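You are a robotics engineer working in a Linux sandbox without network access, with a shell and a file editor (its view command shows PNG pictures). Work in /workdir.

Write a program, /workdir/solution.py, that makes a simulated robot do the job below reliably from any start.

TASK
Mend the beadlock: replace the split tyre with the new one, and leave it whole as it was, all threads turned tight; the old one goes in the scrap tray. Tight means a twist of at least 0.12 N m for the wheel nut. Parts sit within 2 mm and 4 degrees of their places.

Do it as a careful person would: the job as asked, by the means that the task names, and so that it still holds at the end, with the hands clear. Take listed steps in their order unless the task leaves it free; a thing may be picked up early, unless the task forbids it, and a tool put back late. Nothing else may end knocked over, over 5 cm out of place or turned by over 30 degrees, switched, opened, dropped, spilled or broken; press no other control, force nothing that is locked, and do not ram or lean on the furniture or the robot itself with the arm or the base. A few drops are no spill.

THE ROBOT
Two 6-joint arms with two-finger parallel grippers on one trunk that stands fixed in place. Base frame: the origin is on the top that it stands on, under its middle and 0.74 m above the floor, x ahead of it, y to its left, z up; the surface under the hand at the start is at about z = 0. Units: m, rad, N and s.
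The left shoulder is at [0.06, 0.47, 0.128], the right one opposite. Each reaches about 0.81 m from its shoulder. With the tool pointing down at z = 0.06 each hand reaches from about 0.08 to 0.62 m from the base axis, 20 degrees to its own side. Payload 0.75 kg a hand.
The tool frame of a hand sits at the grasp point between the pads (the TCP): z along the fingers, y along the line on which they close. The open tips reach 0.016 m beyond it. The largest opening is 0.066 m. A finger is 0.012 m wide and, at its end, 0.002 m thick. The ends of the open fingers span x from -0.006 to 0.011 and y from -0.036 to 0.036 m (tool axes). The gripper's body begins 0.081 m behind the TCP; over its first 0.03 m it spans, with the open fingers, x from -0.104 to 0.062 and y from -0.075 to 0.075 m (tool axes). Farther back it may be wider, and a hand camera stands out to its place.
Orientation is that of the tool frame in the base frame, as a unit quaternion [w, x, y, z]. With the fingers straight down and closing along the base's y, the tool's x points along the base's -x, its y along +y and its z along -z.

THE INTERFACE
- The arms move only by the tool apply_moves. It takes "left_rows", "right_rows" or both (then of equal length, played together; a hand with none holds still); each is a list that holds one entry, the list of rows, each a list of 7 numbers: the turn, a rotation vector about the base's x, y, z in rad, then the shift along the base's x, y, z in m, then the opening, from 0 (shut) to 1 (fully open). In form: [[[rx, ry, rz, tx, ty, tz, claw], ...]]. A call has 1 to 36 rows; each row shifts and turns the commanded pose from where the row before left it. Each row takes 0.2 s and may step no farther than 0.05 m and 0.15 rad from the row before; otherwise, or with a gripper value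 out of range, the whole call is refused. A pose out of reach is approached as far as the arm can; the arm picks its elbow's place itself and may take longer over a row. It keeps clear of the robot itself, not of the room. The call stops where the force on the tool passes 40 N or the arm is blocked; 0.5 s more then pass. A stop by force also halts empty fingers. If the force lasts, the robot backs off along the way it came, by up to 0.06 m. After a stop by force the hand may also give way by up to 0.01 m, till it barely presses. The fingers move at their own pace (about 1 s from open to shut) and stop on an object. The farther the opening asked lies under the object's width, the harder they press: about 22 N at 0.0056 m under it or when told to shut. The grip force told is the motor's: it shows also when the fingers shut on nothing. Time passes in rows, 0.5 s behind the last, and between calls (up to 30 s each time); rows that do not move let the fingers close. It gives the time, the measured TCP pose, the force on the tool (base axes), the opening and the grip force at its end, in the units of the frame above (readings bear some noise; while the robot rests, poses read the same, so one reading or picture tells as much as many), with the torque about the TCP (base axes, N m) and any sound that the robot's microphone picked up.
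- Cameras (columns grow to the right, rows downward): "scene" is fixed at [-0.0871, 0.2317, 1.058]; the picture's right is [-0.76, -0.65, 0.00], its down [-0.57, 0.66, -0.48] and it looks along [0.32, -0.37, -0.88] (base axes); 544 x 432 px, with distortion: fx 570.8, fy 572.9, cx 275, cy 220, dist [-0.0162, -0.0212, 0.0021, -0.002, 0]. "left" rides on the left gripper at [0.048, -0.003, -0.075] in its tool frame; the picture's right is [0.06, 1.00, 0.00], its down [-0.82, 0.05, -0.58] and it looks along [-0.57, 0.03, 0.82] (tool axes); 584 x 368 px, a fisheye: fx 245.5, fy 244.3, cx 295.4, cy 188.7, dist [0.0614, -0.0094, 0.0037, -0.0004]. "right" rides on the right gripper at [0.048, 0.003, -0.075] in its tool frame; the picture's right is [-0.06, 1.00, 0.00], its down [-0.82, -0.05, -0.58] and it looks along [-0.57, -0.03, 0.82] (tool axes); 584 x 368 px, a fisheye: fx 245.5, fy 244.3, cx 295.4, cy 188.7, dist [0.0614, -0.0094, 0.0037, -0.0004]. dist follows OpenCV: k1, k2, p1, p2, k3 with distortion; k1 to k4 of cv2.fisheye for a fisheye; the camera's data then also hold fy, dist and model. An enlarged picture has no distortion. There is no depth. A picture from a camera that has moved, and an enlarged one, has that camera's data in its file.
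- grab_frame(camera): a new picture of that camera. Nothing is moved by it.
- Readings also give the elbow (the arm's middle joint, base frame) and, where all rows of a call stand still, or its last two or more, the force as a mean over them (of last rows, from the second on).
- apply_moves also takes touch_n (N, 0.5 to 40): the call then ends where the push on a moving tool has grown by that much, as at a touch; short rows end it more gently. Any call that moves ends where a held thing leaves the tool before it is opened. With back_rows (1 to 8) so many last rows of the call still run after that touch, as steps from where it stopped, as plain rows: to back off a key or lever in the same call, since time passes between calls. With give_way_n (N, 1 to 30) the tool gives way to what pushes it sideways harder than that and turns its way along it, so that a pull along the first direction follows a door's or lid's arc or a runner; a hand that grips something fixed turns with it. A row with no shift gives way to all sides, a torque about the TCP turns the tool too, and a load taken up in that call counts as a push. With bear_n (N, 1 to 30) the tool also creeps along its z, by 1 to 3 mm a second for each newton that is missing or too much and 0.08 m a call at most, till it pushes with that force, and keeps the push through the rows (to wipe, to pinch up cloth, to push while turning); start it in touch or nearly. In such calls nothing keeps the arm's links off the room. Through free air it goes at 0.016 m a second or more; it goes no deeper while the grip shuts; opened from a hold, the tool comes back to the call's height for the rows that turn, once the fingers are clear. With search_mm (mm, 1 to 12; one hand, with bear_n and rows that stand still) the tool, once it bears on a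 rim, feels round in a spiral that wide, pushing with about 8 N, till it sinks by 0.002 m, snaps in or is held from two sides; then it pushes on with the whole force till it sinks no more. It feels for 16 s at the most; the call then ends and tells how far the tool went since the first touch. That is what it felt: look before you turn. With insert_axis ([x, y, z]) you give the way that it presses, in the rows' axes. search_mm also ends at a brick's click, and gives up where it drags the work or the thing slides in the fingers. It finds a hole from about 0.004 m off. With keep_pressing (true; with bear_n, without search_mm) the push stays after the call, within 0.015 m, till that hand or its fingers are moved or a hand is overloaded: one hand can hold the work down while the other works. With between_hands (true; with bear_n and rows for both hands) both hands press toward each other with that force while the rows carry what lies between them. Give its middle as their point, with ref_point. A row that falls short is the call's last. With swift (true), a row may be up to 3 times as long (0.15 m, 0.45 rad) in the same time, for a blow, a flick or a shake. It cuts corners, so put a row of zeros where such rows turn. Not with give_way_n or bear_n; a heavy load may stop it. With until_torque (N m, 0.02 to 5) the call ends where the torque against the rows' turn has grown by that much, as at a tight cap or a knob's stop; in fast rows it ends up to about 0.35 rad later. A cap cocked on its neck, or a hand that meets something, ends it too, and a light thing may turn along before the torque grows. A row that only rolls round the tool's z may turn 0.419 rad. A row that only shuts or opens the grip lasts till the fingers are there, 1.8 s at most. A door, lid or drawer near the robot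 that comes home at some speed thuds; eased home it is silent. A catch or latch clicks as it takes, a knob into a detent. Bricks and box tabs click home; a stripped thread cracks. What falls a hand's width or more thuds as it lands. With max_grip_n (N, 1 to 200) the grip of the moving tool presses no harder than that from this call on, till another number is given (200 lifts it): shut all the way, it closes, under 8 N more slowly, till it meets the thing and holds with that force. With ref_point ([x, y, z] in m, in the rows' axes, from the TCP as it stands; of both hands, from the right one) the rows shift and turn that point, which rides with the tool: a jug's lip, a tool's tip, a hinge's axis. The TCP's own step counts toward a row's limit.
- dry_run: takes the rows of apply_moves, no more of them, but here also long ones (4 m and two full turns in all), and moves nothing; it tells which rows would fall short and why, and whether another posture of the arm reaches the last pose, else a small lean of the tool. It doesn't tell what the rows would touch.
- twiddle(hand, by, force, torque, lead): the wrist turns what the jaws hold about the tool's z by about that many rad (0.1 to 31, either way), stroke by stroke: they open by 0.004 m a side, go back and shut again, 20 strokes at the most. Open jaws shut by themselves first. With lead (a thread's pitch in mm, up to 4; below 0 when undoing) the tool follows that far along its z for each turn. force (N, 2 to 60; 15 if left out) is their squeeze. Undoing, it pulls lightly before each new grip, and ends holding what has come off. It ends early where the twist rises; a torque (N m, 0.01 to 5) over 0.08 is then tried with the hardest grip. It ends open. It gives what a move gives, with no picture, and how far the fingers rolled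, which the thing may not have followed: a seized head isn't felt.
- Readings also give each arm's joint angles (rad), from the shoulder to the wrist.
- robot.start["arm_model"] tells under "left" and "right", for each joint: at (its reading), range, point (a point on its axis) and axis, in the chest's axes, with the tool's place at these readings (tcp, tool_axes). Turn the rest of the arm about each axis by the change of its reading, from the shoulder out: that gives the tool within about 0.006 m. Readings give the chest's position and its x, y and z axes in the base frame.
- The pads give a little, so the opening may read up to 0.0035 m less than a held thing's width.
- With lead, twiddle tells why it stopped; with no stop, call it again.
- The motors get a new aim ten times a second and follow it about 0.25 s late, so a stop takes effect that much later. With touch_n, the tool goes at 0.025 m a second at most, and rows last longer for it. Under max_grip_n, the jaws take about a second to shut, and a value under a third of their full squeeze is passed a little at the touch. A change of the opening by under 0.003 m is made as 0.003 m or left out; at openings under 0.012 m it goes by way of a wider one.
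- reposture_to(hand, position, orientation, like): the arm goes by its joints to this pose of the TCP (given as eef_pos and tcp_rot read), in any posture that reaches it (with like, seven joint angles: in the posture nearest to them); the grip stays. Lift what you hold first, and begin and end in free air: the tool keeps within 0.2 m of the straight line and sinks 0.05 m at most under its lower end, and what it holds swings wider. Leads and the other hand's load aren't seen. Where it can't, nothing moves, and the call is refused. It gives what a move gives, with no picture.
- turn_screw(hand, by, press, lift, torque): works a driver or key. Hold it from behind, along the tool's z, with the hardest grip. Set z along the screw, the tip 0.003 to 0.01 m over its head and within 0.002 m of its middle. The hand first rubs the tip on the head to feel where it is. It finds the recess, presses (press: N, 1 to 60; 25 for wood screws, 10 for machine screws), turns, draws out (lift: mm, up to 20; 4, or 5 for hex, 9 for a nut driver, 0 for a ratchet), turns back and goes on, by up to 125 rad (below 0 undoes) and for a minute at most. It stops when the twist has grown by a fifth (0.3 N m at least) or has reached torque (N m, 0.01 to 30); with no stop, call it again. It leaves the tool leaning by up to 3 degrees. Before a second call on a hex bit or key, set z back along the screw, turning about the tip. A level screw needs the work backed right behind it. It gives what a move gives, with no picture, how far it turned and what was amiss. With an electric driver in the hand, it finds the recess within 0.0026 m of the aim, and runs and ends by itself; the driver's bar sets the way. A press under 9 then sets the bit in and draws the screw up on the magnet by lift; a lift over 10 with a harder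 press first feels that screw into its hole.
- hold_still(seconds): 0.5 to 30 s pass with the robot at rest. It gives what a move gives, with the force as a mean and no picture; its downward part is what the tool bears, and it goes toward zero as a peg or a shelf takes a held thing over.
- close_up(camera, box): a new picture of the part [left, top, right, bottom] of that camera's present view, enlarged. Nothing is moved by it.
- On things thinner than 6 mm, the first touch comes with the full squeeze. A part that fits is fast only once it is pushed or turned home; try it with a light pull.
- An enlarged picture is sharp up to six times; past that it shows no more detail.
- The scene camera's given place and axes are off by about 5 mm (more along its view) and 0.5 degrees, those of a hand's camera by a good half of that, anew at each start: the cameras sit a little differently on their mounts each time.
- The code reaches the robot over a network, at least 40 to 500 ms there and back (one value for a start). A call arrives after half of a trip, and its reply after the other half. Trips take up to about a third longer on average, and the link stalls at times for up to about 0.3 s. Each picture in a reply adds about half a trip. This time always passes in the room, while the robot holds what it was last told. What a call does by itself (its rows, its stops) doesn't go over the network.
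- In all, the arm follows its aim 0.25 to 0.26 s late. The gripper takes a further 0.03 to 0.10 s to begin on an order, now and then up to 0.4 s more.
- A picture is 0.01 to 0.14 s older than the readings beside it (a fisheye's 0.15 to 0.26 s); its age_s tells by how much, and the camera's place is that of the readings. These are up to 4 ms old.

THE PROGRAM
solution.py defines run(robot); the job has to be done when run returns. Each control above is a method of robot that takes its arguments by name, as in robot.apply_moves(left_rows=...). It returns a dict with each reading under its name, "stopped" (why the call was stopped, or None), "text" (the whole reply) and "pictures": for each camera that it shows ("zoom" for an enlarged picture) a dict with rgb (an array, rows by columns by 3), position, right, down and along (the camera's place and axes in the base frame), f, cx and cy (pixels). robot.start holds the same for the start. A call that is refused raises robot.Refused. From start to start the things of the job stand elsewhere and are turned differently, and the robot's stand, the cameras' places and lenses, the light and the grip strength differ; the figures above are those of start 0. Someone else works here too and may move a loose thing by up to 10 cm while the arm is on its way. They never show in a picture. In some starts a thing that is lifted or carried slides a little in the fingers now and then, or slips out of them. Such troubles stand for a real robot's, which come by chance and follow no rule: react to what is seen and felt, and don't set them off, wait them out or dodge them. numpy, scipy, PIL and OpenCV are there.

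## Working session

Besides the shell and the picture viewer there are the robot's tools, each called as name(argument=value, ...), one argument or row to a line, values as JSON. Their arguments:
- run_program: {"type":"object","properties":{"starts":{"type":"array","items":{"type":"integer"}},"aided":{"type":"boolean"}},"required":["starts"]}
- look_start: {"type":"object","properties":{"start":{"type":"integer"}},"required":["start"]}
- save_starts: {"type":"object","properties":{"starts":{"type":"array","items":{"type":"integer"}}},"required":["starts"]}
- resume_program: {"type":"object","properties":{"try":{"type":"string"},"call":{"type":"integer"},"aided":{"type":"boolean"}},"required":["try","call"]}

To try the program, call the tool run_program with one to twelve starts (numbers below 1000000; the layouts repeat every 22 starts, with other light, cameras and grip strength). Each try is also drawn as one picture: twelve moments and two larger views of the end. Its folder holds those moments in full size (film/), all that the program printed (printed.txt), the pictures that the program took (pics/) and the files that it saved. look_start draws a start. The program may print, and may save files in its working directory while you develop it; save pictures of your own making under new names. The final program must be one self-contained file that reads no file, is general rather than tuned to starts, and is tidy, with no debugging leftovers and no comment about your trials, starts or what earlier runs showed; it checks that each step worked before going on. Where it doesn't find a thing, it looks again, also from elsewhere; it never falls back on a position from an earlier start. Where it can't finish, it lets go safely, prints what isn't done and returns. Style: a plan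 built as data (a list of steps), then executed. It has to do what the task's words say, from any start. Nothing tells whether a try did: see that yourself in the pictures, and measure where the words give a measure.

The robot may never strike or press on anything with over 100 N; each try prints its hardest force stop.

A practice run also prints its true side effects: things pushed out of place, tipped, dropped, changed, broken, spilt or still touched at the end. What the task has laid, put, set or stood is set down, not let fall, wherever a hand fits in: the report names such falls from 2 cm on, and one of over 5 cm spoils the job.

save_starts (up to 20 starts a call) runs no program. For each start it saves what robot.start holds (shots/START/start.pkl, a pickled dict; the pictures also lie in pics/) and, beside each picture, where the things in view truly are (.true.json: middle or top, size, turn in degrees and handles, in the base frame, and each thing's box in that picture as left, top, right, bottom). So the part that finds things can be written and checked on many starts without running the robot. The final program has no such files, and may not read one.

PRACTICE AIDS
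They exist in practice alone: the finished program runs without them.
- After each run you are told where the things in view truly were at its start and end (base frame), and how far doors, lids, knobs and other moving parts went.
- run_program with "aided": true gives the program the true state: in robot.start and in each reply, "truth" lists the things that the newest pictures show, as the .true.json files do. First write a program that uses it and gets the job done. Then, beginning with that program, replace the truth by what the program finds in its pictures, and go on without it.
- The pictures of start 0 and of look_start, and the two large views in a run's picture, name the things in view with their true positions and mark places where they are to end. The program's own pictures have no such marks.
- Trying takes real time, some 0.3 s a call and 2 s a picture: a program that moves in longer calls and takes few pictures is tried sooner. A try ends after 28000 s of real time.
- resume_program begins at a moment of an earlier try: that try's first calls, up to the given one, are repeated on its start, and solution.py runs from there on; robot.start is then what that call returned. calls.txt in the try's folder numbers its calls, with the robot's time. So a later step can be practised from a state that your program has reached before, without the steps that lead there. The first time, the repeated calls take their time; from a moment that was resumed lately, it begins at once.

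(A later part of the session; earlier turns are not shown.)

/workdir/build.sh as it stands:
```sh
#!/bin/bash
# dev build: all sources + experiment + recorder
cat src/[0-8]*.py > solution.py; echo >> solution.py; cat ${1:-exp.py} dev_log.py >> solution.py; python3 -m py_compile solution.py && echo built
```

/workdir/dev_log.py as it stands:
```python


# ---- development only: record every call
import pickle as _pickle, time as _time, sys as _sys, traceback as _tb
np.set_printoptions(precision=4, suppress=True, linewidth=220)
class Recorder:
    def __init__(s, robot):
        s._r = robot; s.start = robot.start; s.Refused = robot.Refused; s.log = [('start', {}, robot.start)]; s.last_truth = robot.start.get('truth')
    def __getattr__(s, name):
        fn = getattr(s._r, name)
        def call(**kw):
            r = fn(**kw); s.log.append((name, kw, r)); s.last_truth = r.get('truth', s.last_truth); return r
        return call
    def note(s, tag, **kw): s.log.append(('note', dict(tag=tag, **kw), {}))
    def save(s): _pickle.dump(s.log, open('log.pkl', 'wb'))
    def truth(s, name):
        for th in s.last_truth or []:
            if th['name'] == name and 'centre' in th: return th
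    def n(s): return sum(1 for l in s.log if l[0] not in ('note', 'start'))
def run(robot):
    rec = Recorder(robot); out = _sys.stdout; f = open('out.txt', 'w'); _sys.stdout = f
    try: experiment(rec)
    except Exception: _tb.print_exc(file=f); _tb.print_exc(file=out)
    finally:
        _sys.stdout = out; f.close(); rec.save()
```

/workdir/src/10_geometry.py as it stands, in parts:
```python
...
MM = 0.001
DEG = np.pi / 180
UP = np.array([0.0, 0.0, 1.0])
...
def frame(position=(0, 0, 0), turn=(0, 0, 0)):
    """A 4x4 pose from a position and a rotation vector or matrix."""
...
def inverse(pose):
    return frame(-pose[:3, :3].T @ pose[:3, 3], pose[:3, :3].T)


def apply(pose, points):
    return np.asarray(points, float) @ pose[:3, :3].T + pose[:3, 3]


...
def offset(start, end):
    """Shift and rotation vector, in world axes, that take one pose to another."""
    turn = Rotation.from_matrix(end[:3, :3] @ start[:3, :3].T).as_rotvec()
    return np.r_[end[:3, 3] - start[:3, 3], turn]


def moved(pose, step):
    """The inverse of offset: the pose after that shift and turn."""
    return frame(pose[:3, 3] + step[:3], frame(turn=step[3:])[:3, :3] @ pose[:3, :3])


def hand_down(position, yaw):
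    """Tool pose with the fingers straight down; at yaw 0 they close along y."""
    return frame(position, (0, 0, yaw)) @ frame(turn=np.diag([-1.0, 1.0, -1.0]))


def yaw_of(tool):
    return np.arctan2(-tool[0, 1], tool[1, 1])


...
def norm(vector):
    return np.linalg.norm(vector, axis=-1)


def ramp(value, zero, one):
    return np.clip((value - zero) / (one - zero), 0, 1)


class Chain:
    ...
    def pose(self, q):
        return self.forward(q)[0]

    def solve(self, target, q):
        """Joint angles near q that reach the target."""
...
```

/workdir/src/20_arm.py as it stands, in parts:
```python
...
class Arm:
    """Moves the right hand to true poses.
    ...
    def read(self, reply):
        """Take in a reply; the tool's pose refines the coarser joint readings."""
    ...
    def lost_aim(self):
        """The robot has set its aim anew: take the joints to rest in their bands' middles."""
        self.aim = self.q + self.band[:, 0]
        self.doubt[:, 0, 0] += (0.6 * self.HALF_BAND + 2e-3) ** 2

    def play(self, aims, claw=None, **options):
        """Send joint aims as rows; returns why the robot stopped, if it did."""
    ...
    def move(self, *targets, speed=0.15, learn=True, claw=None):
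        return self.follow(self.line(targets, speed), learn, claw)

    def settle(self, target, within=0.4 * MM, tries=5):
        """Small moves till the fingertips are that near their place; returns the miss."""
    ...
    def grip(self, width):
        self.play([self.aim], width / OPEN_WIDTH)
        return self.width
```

```bash
cd /workdir; cat > exp.py <<'EOF'
def experiment(robot):
    arm=Arm(robot)
    c=np.array(robot.truth('wheel nut')['centre'])
    T=hand_down([c[0],c[1],0.17],0); arm.move(T); arm.settle(T,tries=2)
    for j,amp,st in ((0,10,1),(1,32,2),(2,22,2),(4,18,2)):
        q0=arm.q.copy(); a0=arm.aim.copy(); out=[]
        for seq in (range(st,amp+1,st),range(amp-st,-amp-1,-st),[0]):
            for d in seq:
                a=a0.copy(); a[j]+=d*1e-3; arm.play([a]); out.append((d,(arm.q-q0)*1000))
        print('joint',j)
        print(' '.join('%d:%.1f'%(d,q[j]) for d,q in out))
        print(' others range',np.ptp([q for d,q in out],axis=0).round(1))
EOF
./build.sh
```

```text
built
```

run_program(
  starts=[0],
  aided=true,
)

```text
start 0: the program ran to its end; ended at 156 s after 145 calls; force stops 0; side effects: none; picture: runs/008_start0/film.png
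truly, at the start (base frame, m): new tyre middle [0.179, -0.24, 0.013], turned -150.0 degrees; bead ring middle [0.347, -0.15, 0.069], turned -90.0 degrees; spoked wheel face middle [0.347, -0.15, 0.08], turned -90.0 degrees; wheel nut middle [0.347, -0.15, 0.094], turned -90.0 degrees; split tyre middle [0.347, -0.15, 0.052], turned -90.0 degrees; scrap tray top [0.226, -0.016, 0.004], turned -92.0 degrees; white plug middle [0.339, 0.429, 0.005], turned -90.0 degrees; blue plug middle [0.339, 0.371, 0.006], turned -90.0 degrees; blue lead middle [0.242, 0.345, 0.003]; blue plug middle [0.339, 0.319, 0.006], turned -90.0 degrees; wiring chart middle [0.606, 0.48, 0.133], turned -90.0 degrees; red plug middle [0.339, 0.261, 0.006], turned -90.0 degrees; red lead middle [0.242, 0.235, 0.003]; red plug middle [0.339, 0.209, 0.006], turned -90.0 degrees; wheel leaflet middle [0.602, -0.112, 0.133], turned -92.0 degrees; scrap tray middle [0.226, -0.016, 0.015], turned -92.0 degrees
truly, at the end (base frame, m): new tyre middle [0.179, -0.24, 0.013], turned -150.0 degrees; bead ring middle [0.347, -0.15, 0.069], turned -90.0 degrees; spoked wheel face middle [0.347, -0.15, 0.08], turned -90.0 degrees; wheel nut middle [0.347, -0.15, 0.094], turned -90.0 degrees; split tyre middle [0.347, -0.15, 0.052], turned -90.0 degrees; scrap tray top [0.226, -0.016, 0.004], turned -92.0 degrees; scrap tray middle [0.226, -0.016, 0.015], turned -92.0 degrees; wheel leaflet middle [0.602, -0.112, 0.133], turned -92.0 degrees; white plug middle [0.339, 0.429, 0.005], turned -90.0 degrees; blue plug middle [0.339, 0.371, 0.006], turned -90.0 degrees; blue lead middle [0.242, 0.345, 0.003]; blue plug middle [0.339, 0.319, 0.006], turned -90.0 degrees; wiring chart middle [0.606, 0.48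, 0.133], turned -90.0 degrees; red plug middle [0.339, 0.261, 0.006], turned -90.0 degrees; red plug middle [0.339, 0.209, 0.006], turned -90.0 degrees; red lead middle [0.242, 0.235, 0.003]
```

```bash
cd /workdir; cat runs/008_start0/out.txt
```

```text
joint 0
1:0.2 2:-0.1 3:0.7 4:0.6 5:1.8 6:2.7 7:3.8 8:4.6 9:5.2 10:5.9 9:6.8 8:7.1 7:7.0 6:7.4 5:7.2 4:7.0 3:6.9 2:5.0 1:5.0 0:3.3 -1:2.4 -2:1.5 -3:-0.1 -4:-1.0 -5:-1.1 -6:-2.2 -7:-3.3 -8:-3.5 -9:-3.5 -10:-5.0 0:-1.1
 others range [12.3  2.3 11.1  4.   5.2  4.5]
joint 1
2:-0.1 4:-0.5 6:-0.7 8:-0.7 10:-0.6 12:-0.3 14:0.6 16:-0.0 18:0.3 20:0.5 22:6.7 24:9.0 26:9.9 28:10.8 30:15.2 32:17.9 30:18.2 28:18.8 26:18.7 24:18.7 22:18.7 20:18.8 18:18.7 16:18.5 14:18.6 12:18.8 10:18.4 8:18.4 6:18.0 4:17.7 2:17.4 0:17.0 -2:16.8 -4:15.1 -6:14.8 -8:14.5 -10:13.6 -12:9.0 -14:6.3 -16:5.8 -18:4.4 -20:-3.5 -22:-4.2 -24:-4.8 -26:-5.5 -28:-6.0 -30:-14.5 -32:-14.8 0:-15.0
 others range [ 3.2 33.8  6.5  6.  11.1  4.2]
joint 2
2:-0.1 4:0.2 6:6.3 8:6.5 10:7.6 12:12.0 14:12.0 16:13.2 18:16.9 20:17.5 22:17.9 20:19.1 18:19.5 16:19.3 14:19.3 12:18.9 10:17.9 8:17.2 6:17.3 4:12.7 2:11.6 0:10.3 -2:9.8 -4:6.9 -6:3.9 -8:0.5 -10:-1.4 -12:-1.9 -14:-3.0 -16:-6.4 -18:-7.7 -20:-9.9 -22:-10.3 0:-3.4
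 others range [ 2.8  5.2 29.7  4.6  7.1  1.2]
joint 4
2:1.3 4:0.7 6:4.2 8:4.3 10:7.4 12:8.4 14:14.6 16:14.6 18:14.6 16:14.5 14:15.1 12:15.2 10:15.5 8:9.3 6:9.8 4:7.8 2:8.2 0:3.7 -2:2.7 -4:0.4 -6:-1.0 -8:-2.0 -10:-2.5 -12:-2.4 -14:-2.6 -16:-15.1 -18:-15.2 0:-9.3
 others range [ 1.6  1.6  6.8  3.6 30.6  0.9]
```

```bash
cd /workdir; cat > core.py <<'EOF'
import glob, pickle
for _f in sorted(glob.glob('/workdir/src/[0-8]*.py')): exec(compile(open(_f).read(),_f,'exec'))
np.set_printoptions(precision=4, suppress=True, linewidth=220)
def load(run): return pickle.load(open(f'/workdir/runs/{run}/log.pkl','rb'))
class Fake:
    def __init__(s,start): s.start=start
EOF
cat > an4.py <<'EOF'
from core import *
L=load('008_start0'); arm=Arm(Fake(L[0][2]))
cmd=arm.chain.pose(arm.q); q0=None
for i,(name,kw,r) in enumerate(L[1:]):
    for row in kw['right_rows'][0]: cmd=moved(cmd,np.r_[row[3:6],row[:3]])
    arm.read(r); qa=arm.chain.solve(cmd,arm.q)
    if i==2: q0=arm.q.copy(); a0=qa.copy(); p0=cmd[:3,3].copy()
    if 3<=i<66: print(i,((qa-a0)*1000).round(0)[:2],((arm.q-q0)*1000).round(1),((cmd[:3,3]-p0)*1000).round(1),r['right_force'],r['right_ft_torque'])
EOF
python3 an4.py
```

```text
3 [1. 0.] [ 0.2 -0.4 -0.8 -0.6 -0.4  0.2] [-0.3  0.3  0. ] [-1.2, -1.9, -2.4] [-0.12, 0.16, 0.0]
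4 [2. 0.] [-0.1 -0.1 -1.9  0.2 -1.3  1. ] [-0.6  0.6  0. ] [-1.5, -2.2, -2.9] [-0.14, 0.24, -0.01]
5 [3. 0.] [ 0.7 -0.1 -2.9 -0.8 -1.   1.4] [-1.   0.9  0. ] [-1.2, -1.4, -2.0] [-0.14, 0.2, 0.03]
6 [4. 0.] [ 0.6 -0.3 -3.4 -0.2 -1.5  1.3] [-1.3  1.2  0. ] [0.1, -0.8, -1.2] [-0.12, 0.24, 0.03]
7 [5. 0.] [ 1.8 -1.  -2.7 -0.7 -2.7  2.9] [-1.6  1.4  0. ] [1.4, 0.5, -0.1] [-0.16, 0.2, 0.04]
8 [6. 0.] [ 2.7 -1.3 -2.9 -0.2 -3.1  4.4] [-1.9  1.7  0. ] [0.9, -1.0, -0.3] [-0.11, 0.17, 0.02]
9 [7. 0.] [ 3.8 -0.8 -5.  -0.3  0.8  2.9] [-2.3  2.   0. ] [-5.0, -5.5, -5.1] [0.25, -0.1, -0.01]
10 [8. 0.] [ 4.6 -0.7 -6.4 -0.5  1.7  3.3] [-2.6  2.3  0. ] [-3.5, -4.0, -3.5] [0.17, -0.04, 0.0]
11 [9. 0.] [ 5.2 -0.3 -8.2 -0.5  1.4  2.6] [-2.9  2.6  0. ] [-2.9, -4.8, -4.2] [0.16, -0.03, -0.01]
12 [10.  0.] [ 5.9 -0.7 -8.4 -0.4  0.9  2.9] [-3.2  2.9  0. ] [-2.4, -3.3, -2.3] [0.12, 0.04, -0.01]
13 [9. 0.] [ 6.8 -1.2 -8.1 -0.5  1.2  3.4] [-2.9  2.6  0. ] [-2.2, -4.3, -2.1] [0.14, 0.0, 0.01]
14 [8. 0.] [ 7.1 -1.2 -8.6 -1.3  1.3  3.6] [-2.6  2.3  0. ] [-3.5, -3.9, -3.1] [0.11, -0.04, 0.0]
15 [7. 0.] [ 7.  -0.9 -9.8 -1.1  1.9  2.5] [-2.3  2.   0. ] [-3.3, -3.5, -3.3] [0.12, -0.01, -0.08]
16 [6. 0.] [ 7.4 -1.  -9.7 -1.7  1.4  2.8] [-1.9  1.7  0. ] [-2.0, -3.1, -2.5] [0.14, -0.04, -0.01]
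17 [5. 0.] [  7.2  -0.8 -10.3  -1.7   1.8   2.7] [-1.6  1.4  0. ] [-2.1, -2.8, -2.2] [0.06, 0.07, -0.01]
18 [4. 0.] [  7.   -0.8 -11.1  -1.2   2.    2.6] [-1.3  1.2  0. ] [1.0, 0.9, 0.1] [0.0, 0.04, -0.01]
19 [3. 0.] [  6.9  -0.9 -11.   -1.2   2.1   2.5] [-1.   0.9  0. ] [0.4, 0.5, -0.2] [0.03, 0.1, -0.01]
20 [2. 0.] [  5.   -1.  -11.4  -1.5   1.6   1.6] [-0.6  0.6  0. ] [0.7, 1.4, 0.6] [0.06, 0.06, -0.06]
21 [1. 0.] [  5.   -1.1 -11.5  -1.5   1.7   1.6] [-0.3  0.3  0. ] [0.0, 0.6, -0.1] [0.04, 0.04, -0.06]
22 [-0.  0.] [  3.3  -1.2 -11.4  -1.4   1.7   1.7] [0. 0. 0.] [0.1, 1.2, 0.2] [0.03, 0.04, -0.04]
23 [-1.  0.] [  2.4  -1.5 -11.4  -1.9   1.3   0.3] [ 0.3 -0.3  0. ] [0.7, 1.3, 0.1] [0.05, 0.03, -0.04]
24 [-2.  0.] [  1.5  -1.4 -11.7  -2.9   2.    3.9] [ 0.6 -0.6  0. ] [2.7, 1.9, 1.0] [-0.01, 0.15, 0.0]
25 [-3.  0.] [ -0.1  -1.1 -11.9  -3.    1.7   3.1] [ 1.  -0.9  0. ] [1.3, 1.2, 0.6] [-0.04, 0.13, 0.01]
26 [-4.  0.] [ -1.   -1.3 -11.6  -3.6   1.8   3.7] [ 1.3 -1.2  0. ] [1.3, 2.4, 0.8] [-0.02, 0.1, -0.02]
27 [-5.  0.] [ -1.1  -1.2 -11.8  -3.7   1.8   3.6] [ 1.6 -1.4  0. ] [1.5, 1.9, 0.1] [0.02, 0.09, 0.01]
28 [-6.  0.] [ -2.2  -1.6 -11.4  -3.8   1.2   4.1] [ 1.9 -1.7  0. ] [2.2, 3.1, 1.8] [-0.14, 0.23, 0.02]
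29 [-7.  0.] [ -3.3  -1.8 -10.9  -3.6   0.8   4.6] [ 2.2 -2.   0. ] [1.3, 1.5, -0.5] [0.04, 0.1, -0.01]
30 [-8.  0.] [ -3.5  -1.8 -10.9  -3.7   0.8   4.4] [ 2.6 -2.3  0. ] [1.1, 1.0, 0.6] [-0.02, 0.04, -0.01]
31 [-9.  0.] [ -3.5  -1.9 -11.   -3.7   0.9   4.4] [ 2.9 -2.6  0. ] [1.0, 1.8, -0.4] [0.04, 0.09, -0.03]
32 [-10.   0.] [ -5.   -2.4 -10.4  -3.8   1.2   3.7] [ 3.2 -2.9  0. ] [2.0, 2.9, 2.0] [-0.15, 0.19, -0.03]
33 [-0.  0.] [ -1.1  -2.  -10.2  -3.4   1.    4.6] [0. 0. 0.] [3.8, 1.4, 0.5] [-0.01, 0.1, 0.0]
34 [-0.  2.] [  0.1  -2.1 -10.1  -3.5   1.    5.8] [ 0.1  0.1 -0.9] [2.0, 0.9, 0.8] [-0.12, 0.18, 0.06]
35 [-0.  4.] [ 0.1 -2.5 -8.9 -3.6 -2.2  5.8] [ 0.1  0.1 -1.7] [3.0, 3.0, 3.1] [-0.16, 0.18, -0.01]
36 [-0.  6.] [ 0.1 -2.7 -8.2 -3.6 -2.9  5.8] [ 0.2  0.2 -2.6] [-1.4, -1.1, -0.6] [0.06, -0.04, 0.02]
37 [-0.  8.] [ 0.1 -2.7 -8.2 -3.6 -2.9  5.8] [ 0.2  0.3 -3.5] [1.3, 0.3, 1.2] [-0.09, 0.12, -0.02]
38 [-0. 10.] [ 0.1 -2.6 -8.1 -3.6 -3.   5.8] [ 0.3  0.3 -4.3] [0.3, 0.9, 1.3] [-0.03, 0.13, 0.02]
39 [-0. 12.] [ 0.1 -2.4 -8.1 -3.5 -0.8  5.8] [ 0.3  0.4 -5.2] [-5.6, -5.4, -3.3] [0.22, -0.13, 0.04]
40 [-0. 14.] [ 0.3 -1.4 -9.1 -3.4  0.2  5.8] [ 0.4  0.4 -6.1] [-0.4, 0.2, 2.8] [-0.15, 0.15, -0.01]
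41 [-0. 16.] [ 0.  -2.1 -8.1 -3.5 -0.4  5.7] [ 0.5  0.5 -6.9] [0.4, -0.3, 2.3] [-0.18, 0.18, 0.02]
42 [-0. 18.] [ 0.1 -1.7 -7.6 -3.6 -4.2  5.8] [ 0.5  0.6 -7.8] [1.2, 1.7, 4.5] [-0.18, 0.19, 0.03]
43 [-0. 20.] [ 0.1 -1.5 -6.6 -3.6 -4.7  5.8] [ 0.6  0.6 -8.7] [0.5, 0.0, 3.9] [-0.21, 0.19, 0.05]
44 [-0. 22.] [ 0.4  4.7 -7.1 -3.9 -2.3  6. ] [ 0.6  0.7 -9.5] [-4.5, -5.4, -1.2] [0.11, -0.17, 0.0]
45 [-0. 24.] [ 0.7  7.  -7.  -4.4 -2.2  6.1] [  0.7   0.7 -10.4] [-5.8, -6.7, -1.5] [0.11, -0.11, 0.02]
46 [-0. 26.] [ 0.6  7.8 -7.4 -4.4 -2.4  6.1] [  0.7   0.8 -11.2] [-3.8, -4.5, 0.0] [0.0, 0.02, 0.02]
47 [-0. 28.] [ 0.1  8.8 -7.7 -3.2 -2.6  5.8] [  0.7   0.8 -12.1] [-2.3, -2.4, 2.0] [-0.16, 0.15, 0.01]
48 [-0. 30.] [ 0.  13.2 -7.7 -3.8 -3.   5.8] [  0.8   0.9 -13. ] [-4.0, -5.5, -0.3] [0.15, -0.16, 0.02]
49 [-0. 32.] [ 0.1 15.9 -9.1 -3.6  1.   5.8] [  0.8   0.9 -13.8] [-3.9, -5.4, -0.3] [0.01, -0.03, 0.01]
50 [-0. 30.] [ 0.  16.1 -9.4 -3.6  2.6  5.7] [  0.8   0.9 -13. ] [-6.8, -7.3, -3.8] [0.14, -0.16, -0.04]
51 [-0. 28.] [  0.   16.8 -10.8  -3.5   6.4   5.7] [  0.7   0.8 -12.1] [-7.4, -7.3, -4.7] [0.17, -0.21, -0.02]
52 [-0. 26.] [ -1.7  16.7 -11.    1.6   5.8   5.6] [  0.7   0.8 -11.2] [-2.7, -1.5, 0.3] [-0.22, 0.07, -0.01]
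53 [-0. 24.] [ -1.4  16.6 -11.    0.4   0.5   2.3] [  0.7   0.7 -10.4] [1.7, 2.4, 1.7] [-0.09, 0.2, -0.02]
54 [-0. 22.] [ -1.4  16.6 -11.    0.4   0.5   2.3] [ 0.6  0.7 -9.5] [-2.1, -2.9, -1.7] [0.23, -0.12, -0.01]
55 [-0. 20.] [ -1.6  16.7 -11.5   0.3   1.3   2.2] [ 0.6  0.6 -8.7] [2.6, 2.8, 1.5] [-0.14, 0.21, 0.0]
56 [-0. 18.] [ -1.4  16.6 -11.    0.4   0.5   2.3] [ 0.5  0.6 -7.8] [0.7, 0.1, 0.1] [0.02, 0.1, 0.01]
57 [-0. 16.] [ -1.4  16.5 -11.1   0.4   0.6   2.3] [ 0.5  0.5 -6.9] [-1.2, -1.5, -0.8] [0.18, -0.06, 0.02]
58 [-0. 14.] [ -1.6  16.6 -11.9   0.4   3.2   2.2] [ 0.4  0.4 -6.1] [-2.1, -4.0, -3.4] [0.22, -0.13, 0.05]
59 [-0. 12.] [ -0.8  16.7 -12.4  -0.    2.5   2.6] [ 0.3  0.4 -5.2] [-1.8, -3.0, -3.2] [0.27, -0.12, -0.02]
60 [-0. 10.] [ -0.9  16.4 -12.6  -1.6   1.    2.7] [ 0.3  0.3 -4.3] [5.1, 4.6, 1.9] [-0.16, 0.19, 0.03]
61 [-0.  8.] [  0.6  16.3 -12.6  -1.6   1.    3.4] [ 0.2  0.3 -3.5] [0.9, 1.3, -1.6] [0.08, 0.0, 0.01]
62 [-0.  6.] [  0.7  15.9 -12.7  -2.3   0.8   3.5] [ 0.2  0.2 -2.6] [-0.5, -0.2, -3.1] [0.19, -0.08, 0.02]
63 [-0.  4.] [ -1.6  15.7 -13.    0.2   0.9   2.2] [ 0.1  0.1 -1.7] [1.5, 2.1, -2.5] [0.04, -0.1, -0.06]
64 [-0.  2.] [ -1.4  15.4 -12.7   0.3   1.3   2.3] [ 0.1  0.1 -0.9] [2.2, 2.1, -2.6] [0.11, -0.2, -0.01]
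65 [-0. -0.] [ -1.6  15.  -12.7   0.2   1.6   2.2] [0. 0. 0.] [1.9, 2.2, -2.9] [0.15, -0.24, -0.04]
```

```bash
cd /workdir; cat > src/30_camera.py <<'EOF'


# ---------------------------------------------------------------- pictures

class Picture:
    """A picture, its lens, and `pose`: where its camera stood in the world."""

    def __init__(self, data):
        self.rgb = data["rgb"]
        self.focal = np.array([data["f"], data.get("fy", data["f"])])
        self.centre = np.array([data["cx"], data["cy"]])
        self.model = data.get("model")
        self.dist = np.array(data.get("dist", []), float)
        axes = np.array([data["right"], data["down"], data["along"]]).T
        self.pose = frame(data["position"], Rotation.from_matrix(axes).as_matrix())
        self.smooth = cv2.GaussianBlur(self.rgb.astype(np.float32), (0, 0), 0.8)
        self.cast = np.zeros(3)

    def project(self, points):
        """Pixels of world points; points that the lens can't see land far outside."""
        x, y, z = np.moveaxis(apply(inverse(self.pose), points), -1, 0)
        if self.model == "fisheye":
            radius = np.hypot(x, y) + 1e-12
            angle = np.arctan2(radius, z)
            scale = angle * np.polyval([*self.dist[::-1], 1], angle ** 2) / radius
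            x, y, seen = x * scale, y * scale, angle < 1.08
        else:
            x, y = x / np.maximum(z, 1e-6), y / np.maximum(z, 1e-6)
            seen = z > 0
            if self.model == "radial":
                k1, k2, p1, p2, k3 = self.dist
                r2 = np.minimum(x * x + y * y, 1.0)
                gain = 1 + r2 * (k1 + r2 * (k2 + r2 * k3))
                x, y = (x * gain + 2 * p1 * x * y + p2 * (r2 + 2 * x * x),
                        y * gain + 2 * p2 * x * y + p1 * (r2 + 2 * y * y))
        return np.where(seen[..., None], np.clip(np.stack([x, y], -1) * self.focal + self.centre, -9e3, 9e3), -9e3)

    def shows(self, pixels, margin=1):
        height, width = self.rgb.shape[:2]
        return ((pixels >= margin) & (pixels <= (width - 1 - margin, height - 1 - margin))).all(axis=-1)

    def sample(self, pixels):
        """Colours at a grid (rows by columns by 2) of pixels."""
        return cv2.remap(self.smooth, pixels.astype(np.float32), None, cv2.INTER_LINEAR,
                         borderMode=cv2.BORDER_REPLICATE)

    def tones(self, colours):
        """Redness, blueness and lightness, on log scales on which the wooden top is zero."""
        return np.moveaxis(log_tones(colours) - self.cast, -1, 0)


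def log_tones(colours):
    red, green, blue = np.moveaxis(np.log(colours + 4.0), -1, 0)
    return np.stack([red - green, blue - green, np.log(colours.mean(axis=-1) + 4.0)], -1)


def wood_cast(picture):
    """The tones of the wooden top: the commonest brownish colour."""
    tones = log_tones(picture.smooth[::3, ::3]).reshape(-1, 3)
    warmth = tones[:, 0] - tones[:, 1]
    brown = tones[(warmth > 0.25) & (warmth < 0.8) & (tones[:, 1] < -0.12) & (tones[:, 2] > 3.9)]
    return np.median(brown if len(brown) > 100 else tones, axis=0)


MATERIALS = {
    "blue": lambda r, b, l: ramp(b - r, 0.7, 0.95) * ramp(-r, 0.25, 0.4),
    "wood": lambda r, b, l: ramp(abs(b - r), 0.34, 0.2) * ramp(abs(r), 0.25, 0.15) * ramp(l, -1.2, -0.9),
    "red": lambda r, b, l: ramp(r, 0.45, 0.75) * ramp(b, -0.15, 0.1),
    "orange": lambda r, b, l: ramp(r, 0.15, 0.3) * ramp(b, -0.15, -0.4),
    "yellow": lambda r, b, l: ramp(b, -0.15, -0.35) * ramp(r, 0.2, 0.1),
    "white": lambda r, b, l: ramp(b - r, 0.2, 0.3) * ramp(b - r, 0.85, 0.7) * ramp(l, -0.5, -0.1),
    "grey": lambda r, b, l: ramp(b - r, 0.12, 0.24) * ramp(b - r, 0.85, 0.7) * ramp(l, -1.2, -0.9),
    "black": lambda r, b, l: ramp(l, -0.45, -0.75) * ramp(abs(b - r - 0.4), 0.55, 0.4),
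    "any": lambda r, b, l: np.ones_like(r),
}


def likeness(materials, tones):
    """How much the tones look like one of the materials, or with '-' in front like none of them."""
    value = np.max([MATERIALS[name](*tones) for name in materials.lstrip("-").split()], axis=0)
    return 1 - value if materials.startswith("-") else value
EOF
cat > src/40_edges.py <<'EOF'


# ---------------------------------------------------------------- fitting shapes to edges

class Edges:
    """Points on edges of a body, each with its outward direction and the materials on its sides."""

    def __init__(self, points, outward, inside, outside, weight=1.0):
        self.points, self.outward = np.array(points, float), np.array(outward, float)
        self.inside, self.outside, self.weight = inside, outside, weight


def around(count):
    angles = (np.arange(count) + 0.5) * 2 * np.pi / count
    return np.stack([np.cos(angles), np.sin(angles), np.zeros(count)], axis=1)


def outline(eye, corners, spokes):
    """Of the (radius, height) corners of a profile, the one that stands out most in each direction."""
    radius, height = np.array(corners, float).T * MM
    slope = (radius[None] - (spokes @ eye)[:, None]) / np.maximum(eye[2] - height, 1e-3)[None]
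    best = slope.argmax(axis=1)
    return spokes * radius[best, None] + UP * height[best, None]


def rim(eye, corners, inside, outside=None, side=0, weight=1.0, centre=(0, 0, 0)):
    """The outline of a turned shape; side 1 keeps the half toward the eye and -1 the other."""
    eye = eye - centre
    radius = max(r for r, _ in corners)
    spokes = around(int(12 + 2.4 * radius))
    if side:
        spokes = spokes[side * (spokes @ eye - radius * MM) > 4 * MM]
    return Edges(outline(eye, corners, spokes) + centre, spokes, inside, outside or "-" + inside, weight)


def hidden(points, eye, pose, solids, margin):
    """Which points a body's tubes (inner and outer radius, foot and top, in mm) hide from the eye."""
    points, eye = apply(inverse(pose), points), apply(inverse(pose), eye)
    ray = eye - points
    rise = np.where(np.abs(ray[:, 2]) > 1e-9, ray[:, 2], 1e-9)
    nearest = -(points[:, :2] * ray[:, :2]).sum(axis=1) / ((ray[:, :2] ** 2).sum(axis=1) + 1e-12)
    covered = np.zeros(len(points), bool)
    for inner, outer, foot, top in np.array(solids, float).reshape(-1, 4) * MM:
        ends = np.clip((np.array([[foot + 0.3 * MM], [top - 0.3 * MM]]) - points[:, 2]) / rise, 0, 1)
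        enter, leave = ends.min(axis=0), ends.max(axis=0)
        radii = [norm(points[:, :2] + ray[:, :2] * t[:, None]) for t in (enter, leave, np.clip(nearest, enter, leave))]
        covered |= (leave > enter) & (radii[2] < outer + margin) & (np.maximum(*radii[:2]) > inner - margin)
    return covered


def find_edges(picture, edges, pose, reach, bodies):
    """Search across each edge point, `reach` pixels either way.

    Returns the matched points, the pixels found, the edge normals, and how many were looked for.
    """
    points = apply(pose, edges.points)
    pixels = picture.project(points)
    keep = picture.shows(pixels, 4)
    for body, solids, margin in bodies:
        keep &= ~hidden(points, picture.pose[:3, 3], body, solids, margin)
    if not keep.any():
        return np.zeros((0, 3)), np.zeros((0, 2)), np.zeros((0, 2)), 0
    points, pixels, outward = points[keep], pixels[keep], edges.outward[keep] @ pose[:3, :3].T
    along = picture.project(points + 1e-4 * np.cross(pose[:3, 2], outward)) - pixels
    normals = along[:, ::-1] * (1, -1) / (norm(along)[:, None] + 1e-12)
    normals *= np.sign(((picture.project(points + 1e-4 * outward) - pixels) * normals).sum(axis=1))[:, None]

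    gap = 3
    steps = np.arange(-reach - gap, reach + gap + 1.0)
    grid = pixels[:, None] + steps[None, :, None] * normals[:, None]
    colours = picture.sample(grid)
    tones, valid = picture.tones(colours), picture.shows(grid)
    inner, outer = slice(0, -2 * gap), slice(2 * gap, None)
    sides = (likeness(edges.inside, tones) * valid)[:, inner] * (likeness(edges.outside, tones) * valid)[:, outer]
    change = colours[:, outer] - colours[:, inner]
    slope = ((colours[:, gap + 1:1 - gap] - colours[:, gap - 1:-1 - gap]) * change).sum(axis=-1) / (norm(change) + 1e-6)
    peak = np.zeros_like(slope, bool)
    peak[:, 1:-1] = (slope[:, 1:-1] >= slope[:, :-2]) & (slope[:, 1:-1] > slope[:, 2:])
    quality = sides * peak * ramp(slope, 3, 12)
    best = (quality * slope.clip(0) ** 0.5 * np.exp(-0.7 * (steps[gap:-gap] / reach) ** 2)).argmax(axis=1)
    rows = np.flatnonzero(quality[np.arange(len(best)), best] > 0.3)
    best = best[rows]
    before, top, after = (slope[rows, best + k] for k in (-1, 0, 1))
    place = steps[best + gap] + 0.5 * (before - after) / (before - 2 * top + after - 1e-9)
    return edges.points[keep][rows], pixels[rows] + place[:, None] * normals[rows], normals[rows], int(keep.sum())


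class Fit:
    """A fitted pose, its information matrix, and the share of the visible edge points that agree."""

    def __init__(self, pose, information=np.zeros((6, 6)), count=0, share=0.0):
        self.pose, self.information, self.count, self.share = pose, information, count, share


def fit_shape(picture, shape, guess, doubt, reaches, others=(), start=None):
    """Fit a shape's pose to its edges. `doubt` is the guess's spread in shift and turn (world axes)."""
    pose = guess if start is None else start
    prior = np.diag(1 / np.array(doubt, float) ** 2)
    for reach in reaches:
        eye = apply(inverse(pose), picture.pose[:3, 3])
        bodies = [(pose, shape.solids, -0.4 * MM)] + [(at, solids, 1.5 * MM) for at, solids in others]
        groups = shape.edges(eye)
        found = [find_edges(picture, edges, pose, reach, bodies) for edges in groups]
        points, pixels, normals = (np.concatenate([f[k] for f in found]) for k in range(3))
        weights = np.concatenate([np.full(len(f[0]), edges.weight) for f, edges in zip(found, groups)])
        if len(points) < 12:
            return Fit(pose)
        for width in np.geomspace(reach, max(0.8, reach / 8), 5):
            def misses(at):
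                return ((picture.project(apply(at, points)) - pixels) * normals).sum(axis=1)
            miss = misses(pose)
            slopes = np.stack([misses(moved(pose, step)) - miss for step in np.eye(6) * 1e-5], axis=1) / 1e-5
            weighted = slopes.T * weights / (1 + (miss / width) ** 2) ** 2 / max(1.0, 0.3 * reach) ** 2
            information = weighted @ slopes
            pose = moved(pose, -np.linalg.solve(information + prior, weighted @ miss + prior @ offset(guess, pose)))
    count = int((np.abs(misses(pose)) < 1.5).sum())
    return Fit(pose, information, count, count / sum(f[3] for f in found))
EOF
cat > src/50_shapes.py <<'EOF'


# ---------------------------------------------------------------- the things

PLATE = np.array([37.9, 55.0])


def plate_edges(eye):
    groups = []
    for axis in (0, 1):
        for sign in (1, -1):
            outward = np.eye(3)[axis] * sign
            line = np.linspace(-1, 1, int(PLATE[1 - axis] / 1.8))[:, None] * np.eye(3)[1 - axis] * (PLATE[1 - axis] - 8) * MM
            corner = outline(eye, [(PLATE[axis], 0), (PLATE[axis], 7.3)], outward[None])
            groups.append((line + corner, np.tile(outward, (len(line), 1))))
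    border = Edges(*map(np.concatenate, zip(*groups)), "blue", "wood")
    screws = [rim(eye, [(3.9, 8.0)], "-blue", "blue", weight=0.4, centre=np.array([x, y, 0]) * MM)
              for x in (-28.25, 28.25) for y in (-45.35, 45.35)]
    return [border] + screws


class Stand:
    solids = [(0, 28.5, 39, 65), (0, 26, 65, 73), (0, 24.5, 73, 77), (0, 14, 87, 101.5), (0, 12, 8, 39)]

    def edges(self, eye):
        return plate_edges(eye) + [rim(eye, [(13.95, 87), (13.95, 101.4)], "red"),
                                   rim(eye, [(26, 65)], "orange", side=1)]
EOF
cat > devview.py <<'EOF'
from core import *
from PIL import Image
def draw(pic,shape,pose,others=(),reach=3,scale=1):
    im=np.ascontiguousarray(pic.rgb.copy())
    if scale!=1: im=cv2.resize(im,None,fx=scale,fy=scale,interpolation=cv2.INTER_CUBIC)
    eye=apply(inverse(pose),pic.pose[:3,3]); bodies=[(pose,shape.solids,-0.4*MM)]+[(a,s,1.5*MM) for a,s in others]
    for e in shape.edges(eye):
        P=apply(pose,e.points); keep=np.ones(len(P),bool)
        for b,s,m in bodies: keep&=~hidden(P,pic.pose[:3,3],b,s,m)
        pts,px,n,_=find_edges(pic,e,pose,reach,bodies)
        for p,q in zip(e.points[keep],pic.project(P[keep])):
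            ok=len(pts) and np.abs(pts-p).sum(1).min()<1e-9
            cv2.circle(im,tuple(np.round((q+0.5)*scale-0.5).astype(int).tolist()),1,(0,255,0) if ok else (255,0,255),-1)
    return im
def sheet(ims,cols,out='/workdir/tmp/a.png',maxw=2000,labels=None):
    w=max(i.shape[1] for i in ims); h=max(i.shape[0] for i in ims); rows=(len(ims)+cols-1)//cols
    W=np.zeros((h*rows,w*cols,3),np.uint8)
    for k,i in enumerate(ims):
        i=np.ascontiguousarray(i.copy())
        if labels: cv2.putText(i,str(labels[k]),(4,22),cv2.FONT_HERSHEY_SIMPLEX,0.7,(0,255,0),2)
        W[(k//cols)*h:(k//cols)*h+i.shape[0],(k%cols)*w:(k%cols)*w+i.shape[1]]=i
    if W.shape[1]>maxw: W=cv2.resize(W,(maxw,int(W.shape[0]*maxw/W.shape[1])),interpolation=cv2.INTER_AREA)
    Image.fromarray(W).save(out)
EOF
cat > t1.py <<'EOF'
from devview import *
import time
views=pickle.load(open('tmp/views2.pkl','rb')); ims=[]; E=[]
for v in views:
    pic=Picture(v['p']); pic.cast=wood_cast(pic)
    guess=frame(v['c']); t=time.time()
    f=fit_shape(pic,Stand(),guess,[.01,.01,.01,.05,.05,.1],(45,30,15,8,4,3))
    ref=frame(v['o0']+v['x'][3:],v['R0']@Rotation.from_rotvec(v['x'][:3]).as_matrix()); ref=pic.pose@inverse(ref)
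    e=offset(ref@frame([0,0,.09]),f.pose@frame([0,0,.09])); E.append(np.r_[e[:3]*1000,e[3:]/DEG,f.count,f.share,time.time()-t])
    if f.share<0.8 or len(ims)<3: ims.append(draw(pic,Stand(),f.pose)); print(v['s'],v['name'],E[-1].round(2))
E=np.array(E); print(np.median(E,0),np.abs(E).max(0),E.min(0)); sheet(ims[:9],3)
EOF
python3 t1.py
```

```text
0 scenezoom [ -0.27   0.26   0.98   0.1    0.13  -0.13 159.     0.7    0.05]
0 highz [  0.19  -0.    -0.01   0.02   0.09   0.   189.     0.8    0.05]
0 lowz [  0.19   0.01  -0.03   0.01   0.09   0.   178.     0.77   0.05]
0 backz [  0.18  -0.03  -0.     0.03   0.09   0.03 178.     0.79   0.05]
0 backz [  0.19  -0.    -0.03   0.02   0.08   0.01 180.     0.78   0.05]
0 backz [  0.19  -0.02  -0.01   0.02   0.09   0.01 177.     0.79   0.05]
0 backz [  0.18  -0.    -0.01   0.01   0.07   0.01 184.     0.79   0.05]
0 backz [  0.19   0.    -0.03   0.02   0.09   0.02 183.     0.79   0.05]
0 yawz [  0.17   0.1   -0.    -0.06   0.07  -0.01 162.     0.77   0.04]
0 yawz [  0.06   0.28  -0.15  -0.19   0.04   0.03 146.     0.74   0.04]
0 yawz [  0.16  -0.12  -0.01   0.08   0.11  -0.01 158.     0.78   0.04]
0 yawz [  0.03  -0.2   -0.08   0.14   0.01  -0.01 145.     0.76   0.05]
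0 yawz [  0.19  -0.01  -0.02   0.01   0.08   0.02 183.     0.79   0.05]
0 sidez [  0.33  -0.01  -0.04  -0.     0.3   -0.02 168.     0.7    0.05]
0 tiltz [  0.26   0.07   0.13  -0.04   0.27  -0.03 193.     0.8    0.05]
5 scenezoom [ -0.48   0.73   1.09   0.06   0.08  -0.02 176.     0.79   0.05]
5 highz [  0.19  -0.01  -0.05   0.04   0.13  -0.   186.     0.78   0.05]
5 lowz [  0.19  -0.03  -0.03   0.02   0.13   0.   179.     0.77   0.05]
5 backz [  0.18  -0.02  -0.04   0.02   0.08  -0.   172.     0.75   0.05]
5 backz [  0.2   -0.03  -0.05   0.03   0.13   0.02 179.     0.78   0.05]
5 backz [  0.17  -0.04  -0.02   0.04   0.12   0.01 173.     0.76   0.05]
5 backz [  0.19  -0.02  -0.02   0.03   0.14   0.02 181.     0.79   0.05]
5 backz [  0.19  -0.03  -0.03   0.03   0.14   0.01 177.     0.77   0.05]
5 yawz [  0.16   0.09  -0.03  -0.05   0.11   0.02 158.     0.75   0.05]
5 yawz [  0.03   0.23  -0.11  -0.15   0.01  -0.   148.     0.73   0.05]
5 yawz [  0.12  -0.11  -0.     0.08   0.09  -0.   158.     0.76   0.05]
5 yawz [ -0.02  -0.19  -0.1    0.14  -0.01  -0.01 156.     0.78   0.05]
5 yawz [  0.18  -0.03  -0.01   0.03   0.13   0.01 178.     0.77   0.04]
5 sidez [  0.25  -0.05  -0.03   0.05   0.28   0.   190.     0.79   0.04]
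5 sidez [  0.07   0.13   0.13  -0.16  -0.    -0.01 160.     0.76   0.05]
5 tiltz [  0.27  -0.03  -0.02   0.03   0.24   0.03 191.     0.79   0.05]
13 scenezoom [ -0.47   0.69   1.14   0.12   0.11   0.02 175.     0.78   0.04]
13 lowz [  0.19  -0.02  -0.02   0.03   0.1    0.   182.     0.79   0.05]
13 backz [  0.18  -0.    -0.01   0.02   0.09   0.02 180.     0.79   0.05]
13 backz [  0.18  -0.03  -0.03   0.03   0.1   -0.   183.     0.8    0.05]
13 backz [  0.17  -0.02   0.     0.03   0.09   0.01 177.     0.78   0.05]
13 yawz [  0.15   0.08   0.01  -0.05   0.1    0.02 169.     0.8    0.05]
13 yawz [  0.06   0.19  -0.07  -0.13   0.03   0.01 146.     0.73   0.04]
13 yawz [  0.01  -0.21  -0.09   0.14  -0.01  -0.02 143.     0.75   0.04]
13 sidez [  0.24  -0.06   0.01   0.06   0.25  -0.   187.     0.78   0.05]
13 sidez [  0.06  -0.06   0.15   0.23   0.05  -0.02 167.     0.79   0.04]
20 scenezoom [ -0.59   0.98   2.21   0.12   0.11  -0.07 174.     0.78   0.05]
20 highz [  0.18   0.02   0.03   0.01   0.12   0.   189.     0.79   0.05]
20 lowz [  0.16  -0.01  -0.01   0.02   0.09   0.04 184.     0.79   0.05]
20 backz [  0.15  -0.     0.01   0.01   0.08   0.05 182.     0.78   0.05]
20 backz [  0.16  -0.    -0.02   0.01   0.1    0.03 185.     0.8    0.05]
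20 yawz [  0.06   0.18  -0.05  -0.13   0.02   0.   146.     0.74   0.04]
20 sidez [  0.08   0.05   0.14  -0.12   0.06   0.01 166.     0.78   0.04]
[  0.1695  -0.0163  -0.008    0.0255   0.0937   0.0031 177.5      0.7909   0.0464] [  0.5937   0.9822   2.2109   0.2323   0.3231   0.1275 201.       0.8436   0.0533] [ -0.5937  -0.2054  -0.1519  -0.2145  -0.0124  -0.1275 143.       0.7029   0.0429]
```

```bash
cd /workdir; cat > src/60_eye.py <<'EOF'


# ---------------------------------------------------------------- the hand camera

class Eye:
    """The right hand's camera. It calibrates its mount and the arm's joints on the tyre stand."""

    def __init__(self, robot, arm):
        self.robot, self.arm = robot, arm
        self.wide = Picture(robot.start["pictures"]["right"])
        self.told_mount = inverse(arm.pose) @ self.wide.pose
        self.mount = self.told_mount
        self.cast = wood_cast(self.wide)
        self.sightings = []

    def adopt(self, data):
        picture = Picture(data)
        self.arm.q = picture.q = self.arm.chain.solve(picture.pose @ inverse(self.told_mount), self.arm.q)
        picture.pose, picture.cast = self.arm.pose @ self.mount, self.cast
        return picture

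    def frame(self):
        return self.adopt(self.robot.grab_frame(camera="right")["pictures"]["right"])

    def zoom(self, points, margin=8):
        """An enlarged picture that holds these world points."""
        self.wide.pose = self.arm.pose @ self.mount
        size = np.array(self.wide.rgb.shape[1::-1])
        pixels = np.clip(self.wide.project(points), 0, size)
        low, high = pixels.min(axis=0), pixels.max(axis=0)
        half = np.clip((high - low).max() / 2 + margin, 45, 140)
        middle = np.clip((low + high) / 2, half, size - half)
        box = [int(v) for v in np.r_[middle - half, middle + half]]
        return self.adopt(self.robot.close_up(camera="right", box=box)["pictures"]["zoom"])

    def calibrate(self, picture, seen):
        """Add a sighting of the stand and refit; returns the stand's pose."""
        self.sightings.append((picture.q, inverse(picture.pose) @ seen))
        spread = np.r_[np.array([1.2, 1, 1, 3, 3, 4]) * DEG, [2.5 * MM] * 3, [0.25 * DEG] * 3, 1, 1, 1]
        hub = frame((0, 0, 70 * MM))

        def unpack(x):
            return x[:6], self.told_mount @ frame(x[6:9], x[9:12]), frame((x[12], x[13], 0), (0, 0, x[14]))

        def misses(x):
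            zero, mount, stand = unpack(x)
            errors = [offset(stand @ hub, self.arm.chain.pose(q + zero) @ mount @ relative @ hub)
                      for q, relative in self.sightings]
            return np.r_[np.ravel(errors / np.repeat([0.7 * MM, 0.12 * DEG], 3)), x / spread]

        start = np.r_[self.arm.zero, np.zeros(6), seen[:2, 3], np.arctan2(seen[1, 0], seen[0, 0])]
        result = least_squares(misses, start, x_scale=np.minimum(spread, 0.02))
        self.arm.zero, self.mount, stand = unpack(result.x)
        return stand
EOF
cat > exp.py <<'EOF'
def cyl(c,r,z0,z1): return np.concatenate([around(12)*r*MM+[c[0],c[1],z*MM] for z in (z0,z1)])
def experiment(robot):
    arm=Arm(robot); eye=Eye(robot,arm)
    c=np.array(robot.truth('wheel nut')['centre']); stand=frame([c[0],c[1],0])
    def spts(): return np.r_[apply(stand,np.array([[x,y,0] for x in(-38,38) for y in(-55,55)])*MM),cyl(stand[:3,3],28,60,102)]
    def tr(tag,*names):
        print(tag,robot.n(),'tcp',(arm.pose[:3,3]*1000).round(1),'w',arm.width,arm.reply['right_grip_force'],'F',arm.reply['right_force'],arm.reply['stopped'],[(n[:9],t['centre'],t['yaw'],t['tilt']) for n in names for t in [robot.truth(n)] if t])
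    def shot(tag,pts=None):
        p=eye.zoom(spts() if pts is None else pts); robot.note(tag,pose=p.pose,tool=arm.pose,stand=stand); return p
    for d,yaw in (([0,0,.2],0),([0,0,.15],0.9),([0,0,.15],-0.9),([-.05,.06,.16],0),([-.05,-.06,.16],0),([0,0,.14],0)):
        arm.move(hand_down(stand[:3,3]+d,yaw)); p=eye.zoom(spts(),25 if not eye.sightings else 8)
        f=fit_shape(p,Stand(),stand,[.01,.01,.01,.05,.05,.1],(45,30,15,8,4,3))
        stand=eye.calibrate(p,f.pose); robot.note('calib',pose=p.pose,seen=f.pose)
        print(f.count,round(f.share,2),stand[:2,3],(arm.zero/DEG).round(2),(inverse(eye.told_mount)@eye.mount)[:3,3]*1000)
    robot.note('cal',zero=arm.zero,mount=eye.mount,stand=stand)
    S=stand[:3,3].copy()
    arm.move(hand_down(S+[-0.1,0,.2],0))
    for w in (66,52,28,10,0,66):
        arm.grip(w*MM); shot('fingers%d'%w,apply(arm.pose,np.array([[0,-42,16],[0,42,16],[0,0,0]])*MM))
    def goto(xy,z,speed=0.04):
        T=hand_down([xy[0],xy[1],z*MM],0); arm.move(T,speed=speed); arm.settle(T,0.6*MM,3)
    def tips(z): return z+16
    goto(S,140,0.15); arm.grip(40*MM); goto(S,tips(89.5)); shot('atnut')
    arm.grip(0); tr('nut gripped','wheel nut'); shot('nutgrip')
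    for k in range(8):
        r=robot.twiddle(hand='right',by=-6.28,force=15,lead=-1.5); arm.read(r); arm.lost_aim(); print(r['text'].split('chest axes')[-1].split('\n',1)[-1], '|', [x for x in r if not x.startswith(('left','right','chest'))]); 
        shot('tw'); tr('twiddle yaw %.2f'%yaw_of(arm.pose),'wheel nut')
        if k==0: print(r['text'])
        if arm.width<0.031: break
EOF
./build.sh
```

```text
built
```

run_program(
  starts=[0],
  aided=true,
)

```text
start 0: the program ran to its end; ended at 618 s after 51 calls; force stops 0; side effects: none; picture: runs/009_start0/film.png
truly, at the start (base frame, m): new tyre middle [0.179, -0.24, 0.013], turned -150.0 degrees; bead ring middle [0.347, -0.15, 0.069], turned -90.0 degrees; spoked wheel face middle [0.347, -0.15, 0.08], turned -90.0 degrees; wheel nut middle [0.347, -0.15, 0.094], turned -90.0 degrees; split tyre middle [0.347, -0.15, 0.052], turned -90.0 degrees; scrap tray top [0.226, -0.016, 0.004], turned -92.0 degrees; white plug middle [0.339, 0.429, 0.005], turned -90.0 degrees; blue plug middle [0.339, 0.371, 0.006], turned -90.0 degrees; blue lead middle [0.242, 0.345, 0.003]; blue plug middle [0.339, 0.319, 0.006], turned -90.0 degrees; wiring chart middle [0.606, 0.48, 0.133], turned -90.0 degrees; red plug middle [0.339, 0.261, 0.006], turned -90.0 degrees; red lead middle [0.242, 0.235, 0.003]; red plug middle [0.339, 0.209, 0.006], turned -90.0 degrees; wheel leaflet middle [0.602, -0.112, 0.133], turned -92.0 degrees; scrap tray middle [0.226, -0.016, 0.015], turned -92.0 degrees
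truly, at the end (base frame, m): new tyre middle [0.179, -0.24, 0.013], turned -150.0 degrees; bead ring middle [0.347, -0.15, 0.069], turned -76.0 degrees; spoked wheel face middle [0.347, -0.15, 0.08], turned -76.0 degrees; wheel nut middle [0.347, -0.15, 0.095], turned -95.0 degrees; split tyre middle [0.347, -0.15, 0.052], turned -87.0 degrees; scrap tray top [0.226, -0.016, 0.004], turned -92.0 degrees; scrap tray middle [0.226, -0.016, 0.015], turned -92.0 degrees; wheel leaflet middle [0.602, -0.112, 0.133], turned -92.0 degrees; white plug middle [0.339, 0.429, 0.005], turned -90.0 degrees; blue plug middle [0.339, 0.371, 0.006], turned -90.0 degrees; blue lead middle [0.242, 0.345, 0.003]; blue plug middle [0.339, 0.319, 0.006], turned -90.0 degrees; red plug middle [0.339, 0.209, 0.006], turned -90.0 degrees; wiring chart middle [0.606, 0.48, 0.133], turned -90.0 degrees; red plug middle [0.339, 0.261, 0.006], turned -90.0 degrees; red lead middle [0.242, 0.235, 0.003]
```

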